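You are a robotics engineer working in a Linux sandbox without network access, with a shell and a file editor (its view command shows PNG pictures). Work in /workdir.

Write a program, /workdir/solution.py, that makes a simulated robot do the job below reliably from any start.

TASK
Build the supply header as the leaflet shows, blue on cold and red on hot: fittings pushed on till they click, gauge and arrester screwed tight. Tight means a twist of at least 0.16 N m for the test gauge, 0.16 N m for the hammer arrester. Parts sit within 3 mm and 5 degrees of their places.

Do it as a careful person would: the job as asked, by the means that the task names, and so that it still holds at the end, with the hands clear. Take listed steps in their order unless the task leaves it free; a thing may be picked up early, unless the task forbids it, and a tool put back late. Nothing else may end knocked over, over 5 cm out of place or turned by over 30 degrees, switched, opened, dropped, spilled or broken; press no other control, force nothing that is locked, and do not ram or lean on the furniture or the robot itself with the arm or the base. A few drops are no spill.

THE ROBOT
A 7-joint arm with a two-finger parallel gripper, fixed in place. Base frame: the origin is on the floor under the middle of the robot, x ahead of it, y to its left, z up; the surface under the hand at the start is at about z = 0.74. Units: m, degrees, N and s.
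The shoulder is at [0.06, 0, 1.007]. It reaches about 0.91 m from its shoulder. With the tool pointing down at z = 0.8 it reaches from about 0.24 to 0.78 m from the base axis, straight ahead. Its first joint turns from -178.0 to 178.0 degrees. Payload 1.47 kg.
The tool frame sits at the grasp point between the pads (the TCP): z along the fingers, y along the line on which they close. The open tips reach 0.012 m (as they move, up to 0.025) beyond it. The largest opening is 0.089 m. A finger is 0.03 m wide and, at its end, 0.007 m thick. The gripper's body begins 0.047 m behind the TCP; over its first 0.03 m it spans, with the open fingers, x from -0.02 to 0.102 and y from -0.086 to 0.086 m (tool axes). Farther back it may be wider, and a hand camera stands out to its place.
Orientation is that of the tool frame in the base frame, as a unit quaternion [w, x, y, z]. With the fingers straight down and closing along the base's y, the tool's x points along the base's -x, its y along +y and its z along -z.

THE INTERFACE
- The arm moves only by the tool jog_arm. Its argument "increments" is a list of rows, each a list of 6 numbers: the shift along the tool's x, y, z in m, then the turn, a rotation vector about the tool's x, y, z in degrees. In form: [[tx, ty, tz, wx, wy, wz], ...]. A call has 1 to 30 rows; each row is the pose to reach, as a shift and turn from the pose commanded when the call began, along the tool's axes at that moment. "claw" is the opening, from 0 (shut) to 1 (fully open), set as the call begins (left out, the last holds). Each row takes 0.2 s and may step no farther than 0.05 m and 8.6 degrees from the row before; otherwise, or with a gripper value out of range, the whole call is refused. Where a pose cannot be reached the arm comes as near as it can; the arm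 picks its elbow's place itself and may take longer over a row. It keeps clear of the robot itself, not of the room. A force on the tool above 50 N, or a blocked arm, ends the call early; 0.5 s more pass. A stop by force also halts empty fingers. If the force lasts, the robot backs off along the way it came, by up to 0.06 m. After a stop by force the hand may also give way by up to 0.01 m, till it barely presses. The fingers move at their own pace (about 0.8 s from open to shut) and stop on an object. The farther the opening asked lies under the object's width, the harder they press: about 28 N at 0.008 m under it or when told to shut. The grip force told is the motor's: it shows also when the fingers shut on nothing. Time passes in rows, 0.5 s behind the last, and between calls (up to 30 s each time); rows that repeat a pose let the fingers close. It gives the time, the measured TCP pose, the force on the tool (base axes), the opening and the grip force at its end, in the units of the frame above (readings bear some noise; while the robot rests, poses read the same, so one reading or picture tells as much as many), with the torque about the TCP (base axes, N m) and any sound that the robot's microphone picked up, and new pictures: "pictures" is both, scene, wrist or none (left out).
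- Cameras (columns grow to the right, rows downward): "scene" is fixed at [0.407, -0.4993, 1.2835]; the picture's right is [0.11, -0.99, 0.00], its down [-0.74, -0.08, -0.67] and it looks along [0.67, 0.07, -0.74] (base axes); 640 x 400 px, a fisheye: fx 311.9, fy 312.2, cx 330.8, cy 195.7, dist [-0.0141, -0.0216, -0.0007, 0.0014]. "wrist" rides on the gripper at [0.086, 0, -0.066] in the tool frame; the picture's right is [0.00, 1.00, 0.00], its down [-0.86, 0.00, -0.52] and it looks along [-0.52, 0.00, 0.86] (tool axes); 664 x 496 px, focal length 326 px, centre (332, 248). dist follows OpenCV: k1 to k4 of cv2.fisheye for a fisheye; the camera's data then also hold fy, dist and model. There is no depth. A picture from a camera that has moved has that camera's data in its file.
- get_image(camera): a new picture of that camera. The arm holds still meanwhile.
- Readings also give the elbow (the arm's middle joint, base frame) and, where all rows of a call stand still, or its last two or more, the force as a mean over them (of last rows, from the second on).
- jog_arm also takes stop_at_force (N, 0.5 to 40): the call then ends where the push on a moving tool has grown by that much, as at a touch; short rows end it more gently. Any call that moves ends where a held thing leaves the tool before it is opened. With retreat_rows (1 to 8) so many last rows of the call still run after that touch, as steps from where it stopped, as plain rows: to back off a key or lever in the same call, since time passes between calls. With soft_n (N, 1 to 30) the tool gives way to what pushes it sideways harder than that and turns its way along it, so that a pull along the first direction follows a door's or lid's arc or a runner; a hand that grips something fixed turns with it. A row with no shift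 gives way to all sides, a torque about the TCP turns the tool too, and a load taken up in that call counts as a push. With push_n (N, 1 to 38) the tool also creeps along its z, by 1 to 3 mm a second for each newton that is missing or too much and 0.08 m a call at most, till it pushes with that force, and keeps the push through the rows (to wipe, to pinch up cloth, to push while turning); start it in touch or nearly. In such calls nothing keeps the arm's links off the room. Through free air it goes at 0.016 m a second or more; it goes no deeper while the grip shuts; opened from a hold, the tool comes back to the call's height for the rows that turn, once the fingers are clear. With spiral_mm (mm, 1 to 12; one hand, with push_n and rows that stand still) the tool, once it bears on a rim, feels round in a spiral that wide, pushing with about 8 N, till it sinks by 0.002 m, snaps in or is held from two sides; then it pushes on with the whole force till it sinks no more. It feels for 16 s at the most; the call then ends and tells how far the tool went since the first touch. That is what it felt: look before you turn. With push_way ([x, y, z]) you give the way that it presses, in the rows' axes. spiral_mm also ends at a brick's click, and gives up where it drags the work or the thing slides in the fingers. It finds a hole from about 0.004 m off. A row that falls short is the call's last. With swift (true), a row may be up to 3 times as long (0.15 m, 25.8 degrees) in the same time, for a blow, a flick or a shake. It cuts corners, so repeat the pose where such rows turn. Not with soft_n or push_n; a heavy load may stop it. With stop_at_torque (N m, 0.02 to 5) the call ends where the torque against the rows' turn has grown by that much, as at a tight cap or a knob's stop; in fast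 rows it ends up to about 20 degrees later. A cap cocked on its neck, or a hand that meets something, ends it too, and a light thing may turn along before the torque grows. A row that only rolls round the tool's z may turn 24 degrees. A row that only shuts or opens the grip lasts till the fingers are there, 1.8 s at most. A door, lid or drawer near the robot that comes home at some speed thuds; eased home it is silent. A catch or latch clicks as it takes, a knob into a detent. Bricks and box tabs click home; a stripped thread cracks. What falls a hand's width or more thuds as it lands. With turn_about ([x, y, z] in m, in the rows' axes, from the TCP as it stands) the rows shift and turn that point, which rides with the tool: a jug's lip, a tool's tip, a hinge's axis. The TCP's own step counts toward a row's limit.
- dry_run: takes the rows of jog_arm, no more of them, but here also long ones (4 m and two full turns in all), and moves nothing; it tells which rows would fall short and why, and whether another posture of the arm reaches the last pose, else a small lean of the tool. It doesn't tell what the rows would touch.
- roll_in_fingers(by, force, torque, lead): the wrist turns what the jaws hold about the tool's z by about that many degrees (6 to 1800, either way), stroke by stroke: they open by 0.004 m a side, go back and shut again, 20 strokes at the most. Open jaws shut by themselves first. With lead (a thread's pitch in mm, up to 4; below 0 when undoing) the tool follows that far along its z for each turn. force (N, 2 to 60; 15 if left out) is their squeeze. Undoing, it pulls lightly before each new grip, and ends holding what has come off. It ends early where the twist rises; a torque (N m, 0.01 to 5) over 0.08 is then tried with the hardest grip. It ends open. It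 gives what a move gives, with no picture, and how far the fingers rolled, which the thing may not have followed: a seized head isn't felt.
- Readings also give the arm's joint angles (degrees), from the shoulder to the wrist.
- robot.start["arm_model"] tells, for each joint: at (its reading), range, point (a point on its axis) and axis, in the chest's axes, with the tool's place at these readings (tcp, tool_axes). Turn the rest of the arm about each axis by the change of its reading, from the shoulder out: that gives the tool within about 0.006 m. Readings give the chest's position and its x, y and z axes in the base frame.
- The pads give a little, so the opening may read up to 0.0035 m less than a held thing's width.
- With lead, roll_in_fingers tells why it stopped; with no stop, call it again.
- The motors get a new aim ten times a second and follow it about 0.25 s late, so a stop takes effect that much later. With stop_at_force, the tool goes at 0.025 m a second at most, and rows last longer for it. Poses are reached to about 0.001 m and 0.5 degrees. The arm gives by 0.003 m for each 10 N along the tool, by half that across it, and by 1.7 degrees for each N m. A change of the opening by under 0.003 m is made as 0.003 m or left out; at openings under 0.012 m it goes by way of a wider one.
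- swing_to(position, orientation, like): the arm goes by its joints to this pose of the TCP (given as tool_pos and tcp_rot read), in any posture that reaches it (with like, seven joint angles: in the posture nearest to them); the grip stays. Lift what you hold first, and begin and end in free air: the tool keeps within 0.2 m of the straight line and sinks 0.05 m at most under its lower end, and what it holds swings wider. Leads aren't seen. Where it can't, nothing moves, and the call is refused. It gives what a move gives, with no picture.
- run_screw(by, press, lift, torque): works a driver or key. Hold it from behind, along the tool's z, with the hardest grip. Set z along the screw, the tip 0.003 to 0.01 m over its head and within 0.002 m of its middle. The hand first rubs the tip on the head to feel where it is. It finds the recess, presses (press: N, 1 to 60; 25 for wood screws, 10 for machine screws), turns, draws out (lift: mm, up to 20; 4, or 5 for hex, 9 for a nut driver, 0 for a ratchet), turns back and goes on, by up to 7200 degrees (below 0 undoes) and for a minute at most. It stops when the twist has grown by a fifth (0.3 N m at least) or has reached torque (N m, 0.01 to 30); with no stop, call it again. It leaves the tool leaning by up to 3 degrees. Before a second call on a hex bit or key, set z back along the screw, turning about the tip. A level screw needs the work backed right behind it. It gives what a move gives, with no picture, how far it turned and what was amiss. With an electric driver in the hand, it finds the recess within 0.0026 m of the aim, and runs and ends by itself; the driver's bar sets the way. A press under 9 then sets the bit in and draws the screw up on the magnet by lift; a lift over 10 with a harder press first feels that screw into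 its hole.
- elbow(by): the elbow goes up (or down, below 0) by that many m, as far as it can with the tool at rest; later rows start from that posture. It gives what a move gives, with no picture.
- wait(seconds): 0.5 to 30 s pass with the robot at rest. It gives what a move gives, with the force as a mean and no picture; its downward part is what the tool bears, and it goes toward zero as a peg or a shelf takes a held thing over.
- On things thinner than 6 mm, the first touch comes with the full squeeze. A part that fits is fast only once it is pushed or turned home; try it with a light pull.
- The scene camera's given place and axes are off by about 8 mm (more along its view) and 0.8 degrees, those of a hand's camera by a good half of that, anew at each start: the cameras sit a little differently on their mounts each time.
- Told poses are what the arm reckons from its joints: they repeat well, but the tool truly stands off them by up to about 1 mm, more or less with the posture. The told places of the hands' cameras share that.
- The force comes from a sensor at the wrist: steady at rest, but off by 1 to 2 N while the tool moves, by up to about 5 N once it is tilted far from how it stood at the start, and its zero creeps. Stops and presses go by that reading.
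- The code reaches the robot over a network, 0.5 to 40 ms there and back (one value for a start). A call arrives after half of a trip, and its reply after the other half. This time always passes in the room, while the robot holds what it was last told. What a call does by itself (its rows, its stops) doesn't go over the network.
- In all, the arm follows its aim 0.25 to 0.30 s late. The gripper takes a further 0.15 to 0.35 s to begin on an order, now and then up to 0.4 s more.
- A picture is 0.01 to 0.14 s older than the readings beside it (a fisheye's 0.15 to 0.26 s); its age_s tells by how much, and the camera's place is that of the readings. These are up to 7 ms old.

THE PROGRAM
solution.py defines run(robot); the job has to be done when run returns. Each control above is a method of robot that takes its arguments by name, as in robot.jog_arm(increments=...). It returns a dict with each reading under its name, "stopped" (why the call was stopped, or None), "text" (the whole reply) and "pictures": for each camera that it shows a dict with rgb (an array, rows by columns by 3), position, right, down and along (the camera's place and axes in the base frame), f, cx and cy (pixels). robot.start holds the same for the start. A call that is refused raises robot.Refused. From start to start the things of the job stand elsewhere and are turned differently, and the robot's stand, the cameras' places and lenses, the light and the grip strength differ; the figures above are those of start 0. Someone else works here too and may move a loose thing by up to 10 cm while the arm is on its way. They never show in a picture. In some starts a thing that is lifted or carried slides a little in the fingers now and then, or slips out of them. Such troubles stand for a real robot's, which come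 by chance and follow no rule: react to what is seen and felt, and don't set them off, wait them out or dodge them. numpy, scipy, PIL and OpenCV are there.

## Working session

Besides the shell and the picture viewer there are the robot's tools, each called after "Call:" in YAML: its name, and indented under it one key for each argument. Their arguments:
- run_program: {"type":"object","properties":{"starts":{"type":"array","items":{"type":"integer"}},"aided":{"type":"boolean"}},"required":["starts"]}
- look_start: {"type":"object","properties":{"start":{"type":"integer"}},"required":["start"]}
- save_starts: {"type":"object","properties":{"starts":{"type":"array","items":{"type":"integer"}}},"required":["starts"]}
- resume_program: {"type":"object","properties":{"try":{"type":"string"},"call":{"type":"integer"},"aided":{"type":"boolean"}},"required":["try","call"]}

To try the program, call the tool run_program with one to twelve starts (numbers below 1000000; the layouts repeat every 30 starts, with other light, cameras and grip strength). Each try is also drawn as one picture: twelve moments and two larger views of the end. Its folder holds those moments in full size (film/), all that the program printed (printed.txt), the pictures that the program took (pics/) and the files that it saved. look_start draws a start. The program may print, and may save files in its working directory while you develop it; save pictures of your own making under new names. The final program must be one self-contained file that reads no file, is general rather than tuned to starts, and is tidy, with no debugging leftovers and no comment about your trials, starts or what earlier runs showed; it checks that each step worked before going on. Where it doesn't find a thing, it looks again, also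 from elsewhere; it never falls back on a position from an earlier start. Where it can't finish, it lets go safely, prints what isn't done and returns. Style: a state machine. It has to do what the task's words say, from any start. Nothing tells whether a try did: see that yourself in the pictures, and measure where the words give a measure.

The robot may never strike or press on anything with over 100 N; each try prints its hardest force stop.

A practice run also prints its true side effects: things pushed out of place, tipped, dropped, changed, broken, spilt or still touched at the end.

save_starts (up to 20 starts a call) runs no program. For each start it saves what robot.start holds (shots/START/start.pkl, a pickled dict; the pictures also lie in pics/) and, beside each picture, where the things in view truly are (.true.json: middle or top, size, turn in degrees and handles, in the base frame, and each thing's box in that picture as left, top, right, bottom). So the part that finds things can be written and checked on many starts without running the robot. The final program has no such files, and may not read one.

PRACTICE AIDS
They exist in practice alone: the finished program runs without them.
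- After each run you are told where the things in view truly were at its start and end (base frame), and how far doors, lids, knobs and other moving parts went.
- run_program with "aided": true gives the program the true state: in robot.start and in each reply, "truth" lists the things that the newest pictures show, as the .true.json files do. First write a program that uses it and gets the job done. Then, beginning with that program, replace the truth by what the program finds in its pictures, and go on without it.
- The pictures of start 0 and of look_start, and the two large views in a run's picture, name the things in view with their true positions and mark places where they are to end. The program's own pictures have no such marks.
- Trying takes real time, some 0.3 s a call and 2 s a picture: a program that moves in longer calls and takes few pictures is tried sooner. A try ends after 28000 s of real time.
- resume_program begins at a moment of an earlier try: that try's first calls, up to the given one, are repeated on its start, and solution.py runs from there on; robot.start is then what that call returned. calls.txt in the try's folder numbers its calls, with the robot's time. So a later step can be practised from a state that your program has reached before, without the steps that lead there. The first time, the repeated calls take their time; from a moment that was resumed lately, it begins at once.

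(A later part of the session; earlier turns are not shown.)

```bash
cd /workdir; ls; wc -l src/* dev/*; cat build.sh
```

```text
__pycache__
ba.py
build.sh
cal0.npy
cal0b.npy
dev
dump.py
dump2.py
kin.py
lib0.py
lib1.py
montage.py
ortho.py
pics
prof.py
runs
shots
show.py
solution.py
src
start0
tmp
    82 src/10_geometry.py
   150 src/20_solid.py
   146 src/30_things.py
   280 src/40_vision.py
   140 src/45_scene.py
   120 src/50_kinematics.py
   229 src/55_plan.py
    85 src/60_arm.py
   268 src/70_job.py
    98 dev/common.py
    14 dev/gather.py
    79 dev/hook.py
    51 dev/shapefit.py
    31 dev/t1.py
    22 dev/t10.py
    15 dev/t2.py
    15 dev/t3.py
    29 dev/t4.py
    13 dev/t5.py
    17 dev/t6.py
    42 dev/t7.py
     9 dev/t8.py
    12 dev/t9.py
    10 dev/v1.py
    12 dev/v2.py
    24 dev/x_survey.py
  1993 total
#!/bin/bash
# build.sh [dev [extra files]] : concatenates src into solution.py
cd /workdir
if [ "$1" = dev ]; then shift; cat src/*.py "$@" dev/hook.py > solution.py; else cat src/*.py > solution.py; fi
python -m py_compile solution.py && wc -l solution.py
```

```bash
cd /workdir; cat src/10_geometry.py src/20_solid.py src/30_things.py
```

```text
"""Builds the supply header: finds the parts with the wrist camera, stands up those that lie,
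sets each on its seat in the leaflet's order, and screws it tight or presses it till it clicks."""
from dataclasses import dataclass
from functools import cache

import cv2
import numpy as np
from scipy.spatial.transform import Rotation

MM = 0.001
TABLE_Z = 0.74
X, Y, Z = np.eye(3)


# ---------------------------------------------------------------- poses (4 x 4, singly or stacked)

def shift(*offset):
    offset = np.asarray(offset[0] if len(offset) == 1 else offset, float)
    pose = np.tile(np.eye(4), offset.shape[:-1] + (1, 1))
    pose[..., :3, 3] = offset
    return pose


def turn(axis, degrees=1.0):
    """Turn about axis by degrees times the axis' length."""
    vector = np.asarray(degrees, float)[..., None] * np.asarray(axis, float)
    pose = np.tile(np.eye(4), vector.shape[:-1] + (1, 1))
    matrices = Rotation.from_rotvec(vector.reshape(-1, 3), degrees=True).as_matrix()
    pose[..., :3, :3] = matrices.reshape(vector.shape[:-1] + (3, 3))
    return pose


def nudge(step):
    """The pose of a step given as three shifts in m and three turns in degrees."""
    step = np.asarray(step, float)
    return shift(step[..., :3]) @ turn(step[..., 3:])


def step_of(pose):
    return np.r_[pose[:3, 3], Rotation.from_matrix(pose[:3, :3]).as_rotvec(degrees=True)]


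def inverse(pose):
    return np.linalg.inv(pose)


def carry(pose, points):
    return points @ np.swapaxes(pose[..., :3, :3], -1, -2) + pose[..., None, :3, 3]


def place_of(pose):
    return pose[..., :3, 3]


def norm(vectors):
    return np.linalg.norm(vectors, axis=-1)


def unit(vectors):
    return vectors / np.maximum(norm(vectors)[..., None], 1e-12)


def angle_between(a, b):
    return np.degrees(np.arccos(np.clip((unit(a) * unit(b)).sum(-1), -1, 1)))


def heading(vector):
    return np.degrees(np.arctan2(vector[..., 1], vector[..., 0]))


def wrapped(degrees):
    return (degrees + 180) % 360 - 180


def grid(*ranges):
    return np.stack(np.meshgrid(*ranges, indexing="ij"), -1).reshape(-1, len(ranges))


def all_products(first, second):
    return (first.reshape(-1, 1, 4, 4) @ second.reshape(1, -1, 4, 4)).reshape(-1, 4, 4)


# ---------------------------------------------------------------- shapes

GREY, DARK, WHITE, BRASS, COPPER, RED, BLUE, WOOD, ANY = range(9)


@dataclass
class Solid:
    """A union of boxes and tapered rods. size: half edges, or the two end radii and half length.
    Only pieces that are marked exact lend their outline to a fit."""
    frame: np.ndarray
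    size: np.ndarray
    is_box: np.ndarray
    colour: np.ndarray
    exact: np.ndarray

    def at(self, pose):
        return Solid(pose @ self.frame, self.size, self.is_box, self.colour, self.exact)

    def __add__(self, other):
        return Solid(*(np.concatenate(pair) for pair in zip(vars(self).values(), vars(other).values())))

    def only(self, which):
        return Solid(*(field[which] for field in vars(self).values()))

    def painted(self, colour):
        return Solid(self.frame, self.size, self.is_box, np.full_like(self.colour, colour), self.exact)

    def cast(self, eye, rays):
        """Distance along each ray to the first piece that it meets, and that piece (-1: none)."""
        depth, piece = np.full(len(rays), np.inf), np.full(len(rays), -1)
        for i, (frame, (a, b, half)) in enumerate(zip(self.frame, self.size)):
            o = (eye - frame[:3, 3]) @ frame[:3, :3]
            radius = norm(self.size[i])
            near = np.flatnonzero(rays @ (frame[:3, 3] - eye) > np.sqrt(o @ o - radius ** 2)
                                  if o @ o > radius ** 2 else np.ones(len(rays)))
            d = rays[near] @ frame[:3, :3] + 1e-12
            sides = np.sort([(-self.size[i] - o) / d, (self.size[i] - o) / d], axis=0)
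            if self.is_box[i]:
                enter, leave = sides[0].max(1), sides[1].min(1)
            else:
                slope = (b - a) / (2 * half)
                level, growth = (a + b) / 2 + slope * o[2], slope * d[:, 2]
                square = d[:, 0] ** 2 + d[:, 1] ** 2 - growth ** 2
                linear = d[:, :2] @ o[:2] - level * growth
                spread = linear ** 2 - square * (o[:2] @ o[:2] - level ** 2)
                root = np.sqrt(np.maximum(spread, 0))
                enter = np.where((square < 0) & (growth < 0), -np.inf, (-linear - root) / square)
                leave = np.where((square < 0) & (growth > 0), np.inf, (-linear + root) / square)
                enter = np.maximum(enter, sides[0][:, 2])
                leave = np.where(spread < 0, -np.inf, np.minimum(leave, sides[1][:, 2]))
            first = (enter < leave) & (enter > 0) & (enter < depth[near])
            depth[near[first]], piece[near[first]] = enter[first], i
        return depth, piece

    def distance(self, points, limit=0.04):
        """Distance from each point to the nearest piece, negative inside, and no more than limit."""
        flat = points.reshape(-1, 3)
        x, y, z = flat.T.copy()
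        nearest = np.full(len(flat), limit)
        halves = np.where(self.is_box[:, None], self.size, self.size[:, [0, 0, 2]].clip(self.size[:, [1, 1, 2]]))
        extents = (abs(self.frame[:, :3, :3]) @ halves[..., None])[..., 0] + limit
        lows, highs = place_of(self.frame) - extents, place_of(self.frame) + extents
        first, last = np.array([(a.min(initial=9), a.max(initial=-9)) for a in (x, y, z)]).T
        for i in np.flatnonzero(((lows < last) & (highs > first)).all(1)):
            near = np.flatnonzero((z < highs[i, 2]) & (x > lows[i, 0]) & (x < highs[i, 0]))
            near = near[(y[near] > lows[i, 1]) & (y[near] < highs[i, 1])]
            out = abs((np.c_[x[near], y[near], z[near]] - place_of(self.frame[i])) @ self.frame[i, :3, :3]).T
            if not self.is_box[i]:
                out[:2] = np.hypot(out[0], out[1]), -np.ones(len(near))
            out -= halves[i][:, None]
            nearest[near] = np.minimum(nearest[near], norm(np.maximum(out, 0).T) + np.minimum(out.max(0), 0))
        return nearest.reshape(points.shape[:-1])

    def outline(self, eye, spacing):
        """Points on the rims, edges and flanks that may show as an outline: places, directions, pieces."""
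        places, ways, pieces = [], [], []
        for i in np.flatnonzero(self.exact):
            frame, (a, b, half), lines, curves = self.frame[i], self.size[i], [], []
            if self.is_box[i]:
                corners = grid(*[(-1, 1)] * 3) * self.size[i]
                lines = [(corners[j], corners[j + bit]) for j in range(8) for bit in (1, 2, 4) if not j & bit]
            else:
                for radius, z in ((a, -half), (b, half)):
                    t = np.linspace(0, 2 * np.pi, max(12, int(2 * np.pi * radius / spacing)), endpoint=False)
                    curves.append((np.c_[radius * np.cos(t), radius * np.sin(t), z + 0 * t],
                                   np.c_[-np.sin(t), np.cos(t), 0 * t]))
                o = (eye - frame[:3, 3]) @ frame[:3, :3]
                cosine = ((a + b) / 2 + (b - a) / (2 * half) * o[2]) / norm(o[:2])
                if abs(cosine) < 1:
                    for t in np.arctan2(o[1], o[0]) + np.arccos(cosine) * np.array([-1, 1]):
                        side = np.array([np.cos(t), np.sin(t), 0])
                        lines.append((a * side - half * Z, b * side + half * Z))
            for start, end in lines:
                count = int(np.clip(round(norm(end - start) / spacing), 0, 60))
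                t = (np.arange(count)[:, None] + 0.5) / max(count, 1)
                curves.append((start + t * (end - start), unit(end - start) + 0 * t))
            for points, directions in curves:
                places.append(carry(frame, points))
                ways.append(directions @ frame[:3, :3].T)
                pieces.append(np.full(len(points), i))
        return np.concatenate(places), np.concatenate(ways), np.concatenate(pieces)

    def skin(self, spacing):
        """Even samples of the outer surface: places, outward normals as long as the area, colours."""
        places, normals, colours = [], [], []
        for i, (frame, size) in enumerate(zip(self.frame, self.size)):
            (a, b, half), patches = size, []
            if self.is_box[i]:
                counts = np.maximum(1, np.round(2 * size / spacing)).astype(int)
                for axis, sign in grid(range(3), (-1, 1)):
                    ticks = [[sign] if k == axis else (2 * np.arange(n) + 1) / n - 1 for k, n in enumerate(counts)]
                    points = grid(*ticks) * size
                    area = 4 * size.prod() / size[axis] / len(points)
                    patches.append((points, np.tile(sign * area * np.eye(3)[axis], (len(points), 1))))
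            else:
                for (r0, z0), (r1, z1) in (((0, -half), (a, -half)), ((a, -half), (b, half)), ((b, half), (0, half))):
                    rings = max(1, round(np.hypot(r1 - r0, z1 - z0) / spacing))
                    for k in range(rings):
                        r, z = r0 + (r1 - r0) * (k + 0.5) / rings, z0 + (z1 - z0) * (k + 0.5) / rings
                        count = max(3, round(2 * np.pi * r / spacing))
                        t = 2 * np.pi * (np.arange(count) + k / 2) / count
                        side = np.c_[np.cos(t), np.sin(t), 0 * t]
                        patches.append((r * side + z * Z,
                                        ((z1 - z0) * side + (r0 - r1) * Z) * 2 * np.pi * r / count / rings))
            places.append(carry(frame, np.concatenate([p for p, _ in patches])))
            normals.append(np.concatenate([n for _, n in patches]) @ frame[:3, :3].T)
            colours.append(np.full(len(places[-1]), self.colour[i]))
        places, normals, colours = map(np.concatenate, (places, normals, colours))
        outer = self.distance(places + 0.05 * MM * unit(normals)) > 0
        return places[outer], normals[outer], colours[outer]


def box(xs, ys, zs, colour, exact=True):
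    """A box from its spans in mm."""
    spans = np.array([xs, ys, zs]) * MM
    return Solid(shift(spans.mean(1))[None], abs(np.diff(spans).T) / 2,
                 np.array([True]), np.array([colour]), np.array([exact]))


def rod(z0, z1, r0, colour, r1=None, exact=True):
    """A rod along z from its ends and radii in mm."""
    size = np.array([[r0, r0 if r1 is None else r1, (z1 - z0) / 2]]) * MM
    return Solid(shift(0, 0, (z0 + z1) / 2 * MM)[None], size,
                 np.array([False]), np.array([colour]), np.array([exact]))


def union(*solids):
    return sum(solids[1:], solids[0])


# ---------------------------------------------------------------- the things of the job
# A part's frame lies in the middle of its lower end, z up its axis, a valve's lever towards x.
# The board's frame lies on the table under its middle, x from the hot pipe to the cold one.

def valve_shape(colour):
    lever = union(*[rod(25.5, 57.8, 4.2, colour).at(shift(22.8 * MM, y * MM, 0)) for y in (-3.3, 3.3)],
                  box((18.7, 26.9), (-3.3, 3.3), (25.6, 57.7), colour, exact=False))
    return union(rod(0, 4, 11.8, WHITE), rod(4, 14.5, 12.65, BRASS), rod(14.5, 47.5, 12.3, BRASS, exact=False),
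                 rod(47.5, 57.8, 12.65, BRASS), rod(57.8, 62, 11.5, colour), rod(-0.1, 62.1, 8.5, ANY, exact=False),
                 rod(12, 20, 4, BRASS, exact=False).at(shift(0, 0, 31 * MM) @ turn(Y, 90)), lever)


def tail_shape(colour):
    return union(rod(0, 21, 7.8, colour), rod(21, 23.5, 7.8, DARK, exact=False), rod(23.5, 79.2, 7.8, colour))


CAP = union(rod(0, 3.6, 11.9, WHITE), rod(3.6, 17, 12.55, BRASS), rod(17, 22, 12.55, BRASS, 11.5),
            rod(22, 25.7, 11.5, BRASS), rod(25.7, 27.7, 11.5, BRASS, 9.8), rod(-0.1, 1, 8.5, ANY, exact=False))
ARRESTER = union(rod(0, 16, 14.3, BRASS, exact=False), rod(16, 24, 12.1, COPPER, 13.9), rod(24, 50, 13.9, COPPER),
                 rod(50, 76, 14.6, WHITE), rod(76, 90.5, 13.9, COPPER), rod(90.5, 100, 13.9, COPPER, 10.7))
GAUGE = union(rod(0, 26.4, 11, BRASS, exact=False), rod(26.4, 47.5, 24.7, DARK), rod(47, 47.7, 22.6, WHITE))


def manifold(colour, side):
    """One pipe with its clamps and outlets; the other is the same, turned end for end."""
    lying = shift(0, 0, 32 * MM) @ turn(X, -90)
    pipe = union(rod(-147, 147, 14.3, COPPER), rod(147, 162, 15.3, COPPER), rod(-162, -147, 15.3, COPPER),
                 rod(162, 171, 13, BRASS, exact=False), rod(171, 178, 10, BRASS, exact=False)).at(lying)
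    stub = union(rod(40, 50, 10, COPPER), rod(50, 79.5, 8, COPPER))
    stud = union(rod(36, 60, 12 - side, BRASS, exact=False), rod(60, 71.5, 8.4 - 1.9 * side, BRASS))
    return union(pipe, stud.at(shift(0, -120 * MM * side, 0)),
                 *[stub.at(shift(0, y * MM * side, 0)) for y in (115, 40, -35)],
                 *[box((-20, 20), (y - 7, y + 7), (12, 52), colour, exact=False) for y in (-77.5, 77.5)],
                 box((27 * side, 43 * side), (-25, 25), (12, 12.2), colour)).at(shift(40 * MM * side, 0, 0))


BOARD = union(box((-88, 88), (-175, 175), (0, 12), WOOD), manifold(BLUE, 1), manifold(RED, -1))
RACK = box((-25, 25), (-75, 75), (0, 17), WOOD)
PLATE_TOP, RACK_FLOOR = 0.012, 0.005
LEAFLET = box((0, 4), (-210, 210), (0, 300), WHITE).at(turn(Y, 30))
TABLE = box((-3000, 3000), (-3000, 3000), (-50, 0), GREY, exact=False).at(shift(0, 0, TABLE_Z))
WORKTOP = union(box((-370, 420), (-595, 595), (-50, 0), GREY, exact=False),
                box((-3000, 3000), (-3000, 3000), (-50, -1), ANY, exact=False),
                box((440, 500), (-1500, 1500), (0, 700), ANY, exact=False))

CAMERA = shift(0.0865, 0, -0.0655) @ turn(Y, -31) @ turn(Z, 90)
FULL_OPENING = 0.089


def tip_reach(opening):
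    """How far the finger tips stand beyond the TCP; they swing on links 55 mm long."""
    return np.sqrt(0.055 ** 2 - (opening / 2 - 0.009) ** 2) - 0.030


def fingers(opening):
    finger = union(box((-15, 15), (0, 7), (-16, 0), DARK), box((-15, 15), (0, 10), (-44, -16), DARK),
                   box((-15, 15), (2, 18), (-52, -44), DARK), box((-16, 16), (4, 41), (-76, -52), DARK))
    finger = finger.at(shift(0, opening / 2, tip_reach(opening)))
    return finger + finger.at(turn(Z, 180))


@dataclass(eq=False)
class Kind:
    name: str
    shape: Solid
    length: float
    radius: float
    colour: int              # what shows most of it
    span: tuple              # the stretch of its axis that the fingers can hold
    lever: float = 0.0       # how far the lever stands out beyond the body
    lead: float = 0.0        # pitch in mm if it is screwed on

    def __post_init__(self):
        self.skin = self.shape.skin(self.radius / 1.6)
        self.fine_skin = self.shape.skin(self.radius / 4)

    def resting_poses(self):
        """The ways it can rest on the table, with its middle over the origin; the usual ones first."""
        spins = turn(Z, np.arange(0, 360, 15.0))
        ends = spins if self.lever else spins[:1]
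        middle = shift(0, 0, -self.length / 2)
        standing = shift(0, 0, TABLE_Z + self.length / 2) @ ends
        lying = shift(0, 0, TABLE_Z + self.radius) @ spins @ turn(X, 90)
        rolls = (-11, 191) if self.lever else (0,)
        return [standing @ middle, *[lying @ turn(Z, roll) @ middle for roll in rolls],
                standing @ turn(X, 180) @ middle]


END_CAP = Kind("end cap", CAP, 0.028, 0.013, BRASS, (0.004, 0.027))
TEST_GAUGE = Kind("test gauge", GAUGE, 0.048, 0.025, WHITE, (0.026, 0.048), lead=1.8)
HAMMER_ARRESTER = Kind("hammer arrester", ARRESTER, 0.102, 0.0145, COPPER, (0.016, 0.094), lead=1.8)
BLUE_VALVE = Kind("blue valve", valve_shape(BLUE), 0.062, 0.013, BRASS, (0.023, 0.058), lever=0.014)
RED_VALVE = Kind("red valve", valve_shape(RED), 0.062, 0.013, BRASS, (0.023, 0.058), lever=0.014)
BLUE_TAIL = Kind("blue tail", tail_shape(BLUE), 0.080, 0.008, BLUE, (0.024, 0.080))
RED_TAIL = Kind("red tail", tail_shape(RED), 0.080, 0.008, RED, (0.024, 0.080))
KINDS = (END_CAP, TEST_GAUGE, HAMMER_ARRESTER, BLUE_VALVE, RED_VALVE, BLUE_TAIL, RED_TAIL)


@dataclass(eq=False)
class Part:
    kind: Kind
    pose: np.ndarray

    @property
    def solid(self):
        return self.kind.shape.at(self.pose)

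    @property
    def middle(self):
        return place_of(self.pose) + self.pose[:3, 2] * self.kind.length / 2

    @property
    def tilt(self):
        return angle_between(self.pose[:3, 2], Z)

    @property
    def lies(self):
        return 45 < self.tilt < 135

    def change_from(self, earlier):
        """The slide and turn on the table that take an earlier pose of this part to its present one."""
        axis = 2 if self.lies else 0
        spin = heading(self.pose[:3, axis]) - heading(earlier.pose[:3, axis]) if self.lies or self.kind.lever else 0
        return shift(self.middle) @ turn(Z, spin) @ shift(-earlier.middle)


@dataclass
class Seat:
    """Where a part is to end: the place of its lower end on the board, in mm."""
    kind: Kind
    place: tuple
    depth: float = 0.018     # how far it goes down from the rim that it first meets

    def pose(self, board):
        return board @ shift(np.array(self.place) * MM) @ turn(Z, 180)


OUTLETS = (((40, 115), BLUE_VALVE, BLUE_TAIL), ((40, 40), BLUE_VALVE, BLUE_TAIL),
           ((-40, -115), RED_VALVE, RED_TAIL), ((-40, -40), RED_VALVE, RED_TAIL))
SEATS = (Seat(HAMMER_ARRESTER, (-40, 120, 62), 0.010), Seat(TEST_GAUGE, (40, -120, 62), 0.010),
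         Seat(END_CAP, (40, -35, 62)), Seat(END_CAP, (-40, 35, 62)),
         *[Seat(valve, (*at, 62)) for at, valve, _ in OUTLETS],
         *[Seat(tail, (*at, 104), 0.020) for at, _, tail in OUTLETS],
         *[Seat(END_CAP, (*at, 164), 0.020) for at, _, _ in OUTLETS])
```

```bash
cd /workdir; cat src/40_vision.py src/45_scene.py
```

```text
# ---------------------------------------------------------------- seeing

# Colours relative to the table's grey: log red/green, log blue/green, their spread along and
# across that hue, log brightness and its spread.
SHADES = ((GREY, 0.001, 0.00, 0.06, 0.06, -0.08, 0.25), (DARK, 0.03, -0.03, 0.12, 0.12, -1.2, 0.40),
          (WHITE, 0.02, -0.04, 0.065, 0.06, 0.75, 0.25), (BRASS, 0.25, -0.76, 0.18, 0.07, 0.35, 0.60),
          (BRASS, 0.00, -0.30, 0.10, 0.05, 0.80, 0.15), (COPPER, 0.60, -0.47, 0.18, 0.07, 0.20, 0.60),
          (RED, 1.00, -0.10, 0.25, 0.10, 0.40, 0.50), (BLUE, -0.36, 0.53, 0.20, 0.12, 0.25, 0.50),
          (WOOD, 0.165, -0.25, 0.06, 0.05, 0.25, 0.35))


class Picture:
    """A wrist picture with the chance of each colour at each pixel."""

    def __init__(self, shot, tool, opening, mount, around):
        self.rgb = np.asarray(shot["rgb"], np.float32)
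        self.focal, self.centre = shot["f"], np.array([shot["cx"], shot["cy"]]) - 0.5
        self.size = np.array(self.rgb.shape[1::-1])
        self.told = shift(shot["position"])
        self.told[:3, :3] = Rotation.from_matrix(np.c_[shot["right"], shot["down"], shot["along"]]).as_matrix()
        self.camera, self.tool = self.told @ mount, tool
        self.fingers, self.fans = fingers(opening).at(tool).painted(ANY), {}
        self.chances = self.classify(self.render(around + self.fingers, 8)[0] == GREY)
        self.colours = self.chances.argmax(0)

    def classify(self, on_table):
        logs = np.log(cv2.GaussianBlur(self.rgb, (0, 0), 0.6) + 4)
        sample = logs[on_table & (np.ptp(logs, axis=2) < 0.35) & (logs.max(2) > 3.5)]
        logs = logs - np.median(sample if len(sample) > 2000 else logs.reshape(-1, 3), axis=0)
        red, blue, bright = logs[..., 0] - logs[..., 1], logs[..., 2] - logs[..., 1], logs.max(2)
        chances = np.zeros((ANY, *bright.shape), np.float32)
        for colour, a, b, along, across, level, spread in SHADES:
            hue = (a * a + b * b) ** 0.5
            misfit = (((red * a + blue * b) / hue - hue) / along) ** 2 + ((blue * a - red * b) / hue / across) ** 2
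            misfit += ((bright - level) / spread) ** 2
            chances[colour] += (1 + misfit / 12) ** -7.5 / (along * across * spread)
        return chances / chances.sum(0)

    def project(self, points, camera=None):
        seen = carry(inverse(self.camera if camera is None else camera), points)
        return self.centre + self.focal * seen[..., :2] / np.maximum(seen[..., 2:], 1e-3)

    def rays(self, pixels, camera=None):
        camera = self.camera if camera is None else camera
        return unit(np.c_[(pixels - self.centre) / self.focal, np.ones(len(pixels))]) @ camera[:3, :3].T

    def frames(self, pixels, border=0):
        return ((pixels >= border) & (pixels <= self.size - 1 - border)).all(-1)

    def render(self, solid, step=2):
        """The colour (-1: none) and distance that this solid alone would give each pixel."""
        if step not in self.fans:
            rows, columns = (np.arange(0, n, step) + (step - 1) / 2 for n in self.size[::-1])
            self.fans[step] = self.rays(grid(rows, columns)[:, ::-1]).reshape(len(rows), len(columns), 3)
        depth, piece = solid.cast(place_of(self.camera), self.fans[step].reshape(-1, 3))
        return [cv2.resize(image.astype(np.float32).reshape(self.fans[step].shape[:2]), tuple(self.size),
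                           interpolation=cv2.INTER_NEAREST)
                for image in (np.where(piece < 0, -1, solid.colour[piece]), np.minimum(depth, 9))]

    def sample(self, image, pixels):
        pixels = pixels.astype(np.float32)
        return cv2.remap(image, pixels[..., 0], pixels[..., 1], cv2.INTER_LINEAR, borderMode=cv2.BORDER_REPLICATE)

    def edges(self, camera, solid, others, reach):
        """Looks for the solid's outline within reach pixels of where it should be. Gives the outline
        points that were found, their normals and places in the picture, and how many were tried."""
        eye, scene = place_of(camera), solid + others + self.fingers
        spacing = 4 * norm(place_of(solid.frame) - eye).min() / self.focal
        points, ways, pieces = solid.outline(eye, spacing)
        pixels = self.project(points, camera)
        normals = unit(self.project(points + 0.1 * MM * ways, camera) - pixels)[:, ::-1] * [1, -1]
        keep = self.frames(pixels, reach + 4)
        points, pixels, normals, pieces = points[keep], pixels[keep], normals[keep], pieces[keep]
        probes = pixels + np.array([-2.5, -0.3, 0.3, 2.5])[:, None, None] * normals
        depth, piece = (a.reshape(4, -1) for a in scene.cast(eye, self.rays(probes.reshape(-1, 2), camera)))
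        colour = np.where(piece < 0, ANY, scene.colour[piece])
        flip = piece[2] == pieces
        normals[flip], colour[:, flip], depth[:, flip] = -normals[flip], colour[::-1, flip], depth[::-1, flip]
        keep = ((piece[1] == pieces) != flip) & (colour[0] == colour[1]) & (colour[2] == colour[3])
        keep &= (colour[1] != colour[2]) & (colour[1] != ANY) & (depth[2] > norm(points - eye) - 4 * MM)
        points, pixels, normals, inner, outer = (a[keep] for a in (points, pixels, normals, colour[1], colour[2]))
        if not len(points):
            return points, normals, pixels, 0
        offsets, each = np.arange(-reach - 3, reach + 3.1, 0.5), np.arange(len(points))
        lines = pixels[:, None] + offsets[:, None] * normals[:, None]
        chances = np.array([self.sample(chance, lines) for chance in self.chances])
        own, beyond = chances[inner, each], chances[np.minimum(outer, WOOD), each]
        plain_beyond = np.isin(outer, (GREY, DARK, WHITE, ANY)) & (inner > WHITE) | (outer == WHITE)
        plain_own = (inner == WHITE) & ~np.isin(outer, (GREY, ANY))
        own, beyond = np.where(plain_own[:, None], 1 - beyond, own), np.where(plain_beyond[:, None], 1 - own, beyond)
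        total = np.cumsum(own - beyond, axis=1)
        drop = (total[:, 5:-7] + total[:, 6:-6] - total[:, :-12] - total[:, 12:]) / 11
        best = (drop - 0.1 * abs(offsets[6:-6]) / reach).argmax(1)
        pixels = pixels + offsets[6:-6][best, None] * normals
        pixels = pixels + self.edge_offset(pixels, normals)[:, None] * normals
        keep = drop[each, best] > 0.45
        return points[keep], normals[keep], pixels[keep], len(points)

    def edge_offset(self, pixels, normals):
        """Where along the normals the inner colour has half given way to the outer one. A change of
        hue counts for more than one of brightness, as round things are shaded towards their outline."""
        offsets = np.arange(-3, 3.1, 0.5)
        line = self.sample(self.rgb, pixels[:, None] + offsets[:, None] * normals[:, None])
        inner, outer = line[:, :2].mean(1), line[:, -2:].mean(1)
        change = outer - inner
        change -= 0.9 * unit(inner) * (change * unit(inner)).sum(1, keepdims=True)
        share = ((line[:, 2:-2] - inner[:, None]) * change[:, None]).sum(2)
        share /= np.maximum(((outer - inner) * change).sum(1, keepdims=True), 1e-6)
        return 2.25 - 0.5 * np.clip(share, -0.2, 1.2).sum(1)


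def fit_outlines(pictures, arrange, spread, others, reaches, trust=np.inf):
    """Finds the numbers, each within about its spread of zero, for which the things that
    arrange(numbers, i) gives as (camera, [(shape, pose), ...]) show as in picture i.
    As their errors go together, all outline points count as no more than trust of them.
    Gives the numbers with the share of each thing's outline that is matched."""
    numbers, spread = np.zeros(len(spread)), np.asarray(spread, float)

    def misses(numbers):
        layouts = [arrange(numbers, i) for i in range(len(pictures))]
        return np.concatenate([
            ((pictures[i].project(points, inverse(layouts[i][1][j][1]) @ layouts[i][0]) - pixels) * normals).sum(1)
            for i, j, points, normals, pixels, _ in found])

    for reach in reaches:
        found = []
        for i, picture in enumerate(pictures):
            camera, things = arrange(numbers, i)
            solids = [shape.at(pose) for shape, pose in things]
            for j, solid in enumerate(solids):
                points, *rest = picture.edges(camera, solid, union(others, *solids[:j], *solids[j + 1:]), reach)
                found.append((i, j, carry(inverse(things[j][1]), points), *rest))
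        miss = misses(numbers)
        slopes = np.array([(misses(numbers + 0.01 * row) - miss) / 0.01 for row in np.diag(spread)]).T
        step = np.zeros(len(spread))
        for width in np.geomspace(reach, max(0.5, reach / 5), 8):
            weighted = slopes.T / (1 + ((miss + slopes @ step) / width) ** 2) / 2 / max(1, len(miss) / trust)
            step = -np.linalg.solve(weighted @ slopes + np.eye(len(spread)), weighted @ miss + numbers / spread)
        numbers = numbers + step * spread
    owner = np.concatenate([np.full(len(entry[2]), entry[1]) for entry in found])
    matched = owner[abs(misses(numbers)) < 1.2]
    return numbers, [(matched == j).sum() / max(10, sum(entry[5] for entry in found if entry[1] == j))
                     for j in range(len(things))]


class Evidence:
    """How much each pixel of a picture speaks for (to 1) or against (to -1) a new thing of each
    colour. Pixels that the known things account for say nothing."""

    def __init__(self, picture, known):
        self.picture, self.depth = picture, np.full(picture.colours.shape, 9, np.float32)
        against = picture.chances * np.array([1, 0.6, 0.5, 0.5, 0.5, 0.5, 0.5, 1], np.float32)[:, None, None]
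        self.support = np.concatenate([picture.chances + against - against.sum(0), 0 * against[:1]])
        self.discount(known + picture.fingers)

    def discount(self, solid):
        expected, depth = self.picture.render(solid)
        self.depth = np.minimum(self.depth, depth)
        for colour in {*solid.colour} - {GREY}:
            near = cv2.dilate((expected == colour).astype(np.uint8), np.ones((7, 7))) > 0
            rows, columns = np.nonzero(near if colour == ANY else near & (self.picture.colours == colour))
            self.support[WOOD if colour == WOOD else slice(None), rows, columns] = 0

    def rate(self, skin, poses):
        """For each pose: the area of the skin that the picture bears out less the area that it
        belies, and the area on which the picture has a say."""
        picture, (places, normals, colours) = self.picture, skin
        score, say = np.zeros((2, len(poses)))
        middles = carry(poses, places.mean(0)[None])[:, 0]
        framed = np.flatnonzero(picture.frames(picture.project(middles), -2000 * np.ptp(places, axis=0).max()))
        for some in np.array_split(framed, 1 + len(framed) * len(places) // 50000) if len(framed) else ():
            seen = (inverse(picture.camera) @ poses[some]).astype(np.float32)
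            x, y, z = np.moveaxis(seen[:, :3] @ np.c_[places, np.ones(len(places))].T.astype(np.float32), 1, 0)
            eyes, far = -np.einsum("nij,ni->nj", seen[:, :3, :3], seen[:, :3, 3]), np.sqrt(x * x + y * y + z * z)
            area = np.maximum(eyes @ normals.T - (places * normals).sum(1), 0) / far
            scale = picture.focal / np.maximum(z, 1e-3)
            u, v = ((a * scale + centre + 0.5).astype(int) for a, centre in zip((x, y), picture.centre))
            inside = (u > 0) & (u < picture.size[0]) & (v > 0) & (v < picture.size[1])
            pixel = (v * picture.size[0] + u) * inside
            shown = inside & (far < self.depth.take(pixel) + 0.004)
            value = area * shown * self.support.take(pixel + colours * self.depth.size)
            score[some], say[some] = value.sum(1), abs(value).sum(1)
        return np.array([score, say])

    def spots(self, colour, height):
        """Where the rays through the pixels of this colour pass this height."""
        thick = cv2.erode((self.support[colour] > 0.3).astype(np.uint8), np.ones((3, 3)))
        rays = self.picture.rays(2 * np.argwhere(thick[::2, ::2])[:, ::-1])
        rays, eye = rays[rays[:, 2] < -0.4], place_of(self.picture.camera)
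        return eye + rays * (height - eye[2]) / rays[:, 2:]


class Search:
    """Looks for things in some pictures by what the known things leave unexplained."""

    def __init__(self, pictures, known):
        self.views = [Evidence(picture, known) for picture in pictures]

    def discount(self, solid):
        for view in self.views:
            view.discount(solid)

    def rate(self, skin, poses):
        return sum(view.rate(skin, poses) for view in self.views)

    def bareness(self, part):
        """The share of a part's place at which the pictures show nothing but the table."""
        places, normals, colours = part.kind.fine_skin
        score, say = self.rate((places, normals, np.full_like(colours, GREY)), part.pose[None])[:, 0]
        return (score + say) / 2 / max(say, 0.8 * part.kind.length * part.kind.radius)

    def spots(self, colour, height, pitch):
        """Places on a grid at which something of this colour shows at this height, at z = 0."""
        places = np.concatenate([view.spots(colour, height) for view in self.views])
        cells = np.unique(np.round(places / pitch) @ [1, 1j, 0]) * pitch
        return np.c_[cells.real, cells.imag, np.zeros(len(cells))]

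    def climb(self, skin, pose, steps, rounds=4):
        """Improves a pose by ever smaller steps: shifts and turns about its middle, in base axes."""
        steps = np.asarray(steps, float)
        moves = nudge(grid(*[(0, -step, step) if step else (0,) for step in steps]))
        for _ in range(rounds):
            middle = shift(carry(pose, skin[0].mean(0)[None])[0])
            for _ in range(3):
                poses = middle @ moves @ inverse(middle) @ pose
                best = self.rate(skin, poses)[0].argmax()
                pose = poses[best]
                if best == 0:
                    break
            steps = steps / 2
            moves = nudge(grid(*[(0, -step, step) if step else (0,) for step in steps]))
        return pose

    def best_of(self, shape, spacing, poses, steps):
        """The best pose of a large thing near one of these, and how well it is borne out (-1 to 1)."""
        skin = shape.skin(spacing)
        if not len(poses):
            return np.eye(4), -1.0
        rough = [values[::max(1, len(skin[0]) // 250)] for values in skin]
        scores = self.rate(rough, poses)[0]
        poses = np.array([self.climb(skin, poses[i], steps) for i in np.argsort(-scores)[:4]])
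        score, say = self.rate(skin, poses)
        best = score.argmax()
        return poses[best], score[best] / max(say[best], 0.25 * norm(skin[1]).sum() / 2)

    def candidates(self, kind, floor):
        """Likely resting poses of this kind of part. floor() gives the height over the table on which
        a part would rest at each place, NaN where none can."""
        for poses in kind.resting_poses():
            spots = self.spots(kind.colour, Part(kind, poses[0]).middle[2], 0.006)
            spots[:, 2] = floor(spots)
            spots = spots[np.isfinite(spots[:, 2])]
            poses = all_products(shift(spots), poses).reshape(len(spots), len(poses), 4, 4)
            score, say = self.rate(kind.skin, poses.reshape(-1, 4, 4)).reshape(2, *poses.shape[:2])
            score[score < 0.15 * say + 0.02 * kind.length * kind.radius] = 0
            while score.any():
                spot, way = np.unravel_index(score.argmax(), score.shape)
                score[norm(spots - spots[spot]) < 0.02] = 0
                yield Part(kind, self.climb(kind.fine_skin, poses[spot, way], [0.003, 0.003, 0, 0, 0, 6], 3))

    def parts(self, floor):
        """The parts in view, found one after the other by how much each explains."""
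        found, left = [], [part for kind in KINDS for part in self.candidates(kind, floor)]
        ratings = [self.rate(part.kind.fine_skin, part.pose[None])[:, 0] for part in left]
        while left:
            best = np.argmax([score * (1 - 0.0008 * part.tilt) for part, (score, _) in zip(left, ratings)])
            part, (score, say) = left.pop(best), ratings.pop(best)
            if score > 0.33 * say and score > 0.6 * part.kind.length * part.kind.radius:
                part.score = score / say, score / (2 * part.kind.length * part.kind.radius)
                found.append(part)
                self.discount(part.solid)
                for i, other in enumerate(left):
                    if part.solid.distance(other.middle) < other.kind.radius * 0.7:
                        ratings[i] = np.zeros(2)
                    elif norm(other.middle - part.middle) < 0.15 and ratings[i][0] > 0:
                        again = self.rate(other.kind.fine_skin, other.pose[None])[:, 0]
                        ratings[i] = again * (again[0] > 0.5 * ratings[i][0])
        return found


# ---------------------------------------------------------------- what is known of the table

def flat(numbers):
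    """A step on the table: two shifts and a turn."""
    return nudge([numbers[0], numbers[1], 0, 0, 0, numbers[2]])


def fit_on_table(pictures, shape, pose, others, reaches):
    """Slides and turns a thing till its outline fits. Gives its pose and the share that is matched."""
    middle = shift(place_of(shape.at(pose).frame).mean(0))

    def moved(numbers):
        return middle @ flat(numbers) @ inverse(middle) @ pose

    numbers, (match,) = fit_outlines(pictures, lambda numbers, i: (pictures[i].camera, [(shape, moved(numbers))]),
                                     [0.01, 0.01, 5], others, reaches)
    return moved(numbers), match


SP = [MM, 0.7 * MM, 2 * MM, 1.5, 4, 10]
def fit_in_hand(picture, kind, grip, others, looseness, reaches):
    """Finds how a part sits between the pads, near the given grip. Gives the grip and the share matched."""
    pads = shift(0, 0, 0.012)

    def held(numbers):
        x, y, z, swing, roll = numbers
        return pads @ nudge([x, y, z, 0, swing, 0]) @ inverse(pads) @ inverse(grip) @ turn(Z, roll)

    spread = looseness * np.array(SP[:4] + [SP[4] if kind.lever else 0.001])
    numbers, (match,) = fit_outlines(
        [picture], lambda numbers, _: (picture.camera, [(kind.shape, picture.tool @ held(numbers))]),
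        spread, others, reaches, SP[5])
    return inverse(held(numbers)), match


def sight_seat(picture, place, fixtures, others):
    """How far off its reckoned place the work round a seat shows in a picture."""
    near = norm(place_of(fixtures.frame) - place) < 0.045
    numbers, (match,) = fit_outlines(
        [picture], lambda numbers, _: (picture.camera, [(fixtures.only(near), shift(*numbers))]),
        [2 * MM, 2 * MM, 0.3 * MM], fixtures.only(~near) + others, (7, 3, 2))
    return numbers * (match > 0.5)


class Scene:
    """The board, what stands round it, the loose parts and the mounted ones."""

    def __init__(self):
        self.mount = np.eye(4)       # how the camera sits off its told place
        self.board = None
        self.table = TABLE
        self.props = []              # leaflet and racks
        self.loose, self.mounted = [], []

    def fixtures(self):
        return union(self.table, *([] if self.board is None else [BOARD.at(self.board)]), *self.props,
                     *[part.solid for part in self.mounted])

    def solid(self, without=None):
        return union(self.fixtures(), *[part.solid for part in self.loose if part is not without])

    def nearest(self, place, kind=None, within=0.13):
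        parts = [part for part in self.loose if kind in (None, part.kind) and norm(part.middle - place) < within]
        return min(parts, key=lambda part: norm(part.middle - place), default=None)

    def on_worktop(self, places):
        x, y, _ = carry(inverse(self.board), places).T
        return (x > -0.36) & (x < 0.33) & (abs(y) < 0.585) & (norm((places - SHOULDER)[:, :2]) < 0.91)

    def floor(self, places):
        """The height over the table on which a part would rest at each place; NaN where there's no room."""
        low = places * [1, 1, 0] + (TABLE_Z + 0.010) * Z
        heights = np.where(BOARD.at(self.board).distance(low) < 0, PLATE_TOP, 0)
        for rack in self.props[1:]:
            heights[rack.distance(low) < 0] = RACK_FLOOR
        room = self.solid().distance(low + 0.015 * Z) > 0.004
        return np.where(self.on_worktop(places) & room, heights, np.nan)

    def find_board(self, picture):
        search = Search([picture], TABLE)
        spots = search.spots(COPPER, TABLE_Z + 0.04, 0.02)
        spots = spots[abs(norm(spots) - 0.6) < 0.3] + TABLE_Z * Z
        poses = all_products(shift(spots), turn(Z, np.arange(0, 360, 15.0)) @ shift(0.04, 0, 0))
        pose, rating = search.best_of(BOARD, 0.008, poses, [0.01, 0.01, 0, 0, 0, 5])
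        if rating > 0.18:
            pose, match = fit_on_table([picture], BOARD, pose, TABLE, (12, 8, 4, 2))
            if match > 0.3:
                self.board, self.table = pose, WORKTOP.at(pose)
        return self.board is not None

    def calibrate(self, pictures):
        """Finds the board's pose and the camera's mount together, from views of it from all sides."""
        def arrange(numbers, i):
            camera = pictures[i].told @ self.mount @ nudge(numbers[:6]) @ nudge(numbers[9 + 6 * i:15 + 6 * i])
            return camera, [(BOARD, self.board @ flat(numbers[6:9]))]

        spread = [0.004] * 3 + [0.6] * 3 + [0.008, 0.008, 2] + ([0.0004] * 3 + [0.04] * 3) * len(pictures)
        numbers, (match,) = fit_outlines(pictures, arrange, spread, TABLE, (14, 8, 4, 2, 2))
        if match > 0.6:
            self.mount, self.board = self.mount @ nudge(numbers[:6]), self.board @ flat(numbers[6:9])
            self.table = WORKTOP.at(self.board)
        return match > 0.6

    def find_props(self, pictures):
        """Finds the leaflet behind the board, and the two racks."""
        self.props = []
        search = Search(pictures, self.fixtures())
        steps = grid(np.arange(0.12, 0.34, 0.02), np.arange(-0.3, 0.3, 0.03), [0], [0], [0], np.arange(-32, 33, 8))
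        pose, rating = search.best_of(LEAFLET, 0.012, self.board @ nudge(steps), [0.01, 0.015, 0, 0, 0, 4])
        if rating < 0.15:
            return False
        self.props.append(LEAFLET.at(fit_on_table(pictures, LEAFLET, pose, TABLE, (12, 6, 3))[0]).painted(ANY))
        search.discount(self.props[0])
        for _ in range(2):
            spots = search.spots(WOOD, TABLE_Z + 0.017, 0.015)
            spots = spots[self.on_worktop(spots)] + TABLE_Z * Z
            poses = all_products(shift(spots), turn(Z, np.arange(0, 180, 15.0)))
            pose, rating = search.best_of(RACK, 0.008, poses, [0.008, 0.008, 0, 0, 0, 5])
            if rating < 0.15:
                return False
            self.props.append(RACK.at(fit_on_table(pictures, RACK, pose, TABLE, (6, 3))[0]))
            search.discount(self.props[-1])
        return True

    def refine(self, picture, part):
        """Fits a loose part to its outline in a picture. Gives the share that is matched."""
        part.pose, match = fit_on_table([picture], part.kind.shape, part.pose, self.solid(part), (14, 8, 4, 2))
        return match

    def update(self, pictures, anew=None, held=()):
        """Brings the loose parts up to date. The part anew is found afresh, wherever it seems to be."""
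        search = Search(pictures, union(self.fixtures(), *[part.solid for part in held]))
        bare = {part: search.bareness(part) for part in self.loose if part is not anew}
        self.loose = [part for part in bare if bare[part] < 0.3]
        for part in self.loose:
            search.discount(part.solid)
        found = search.parts(self.floor)
        self.loose += found + [part for part in bare if 0.3 <= bare[part] < 0.7 and not any(
            norm(part.middle - other.middle) < part.kind.length for other in found)]
        return found
```

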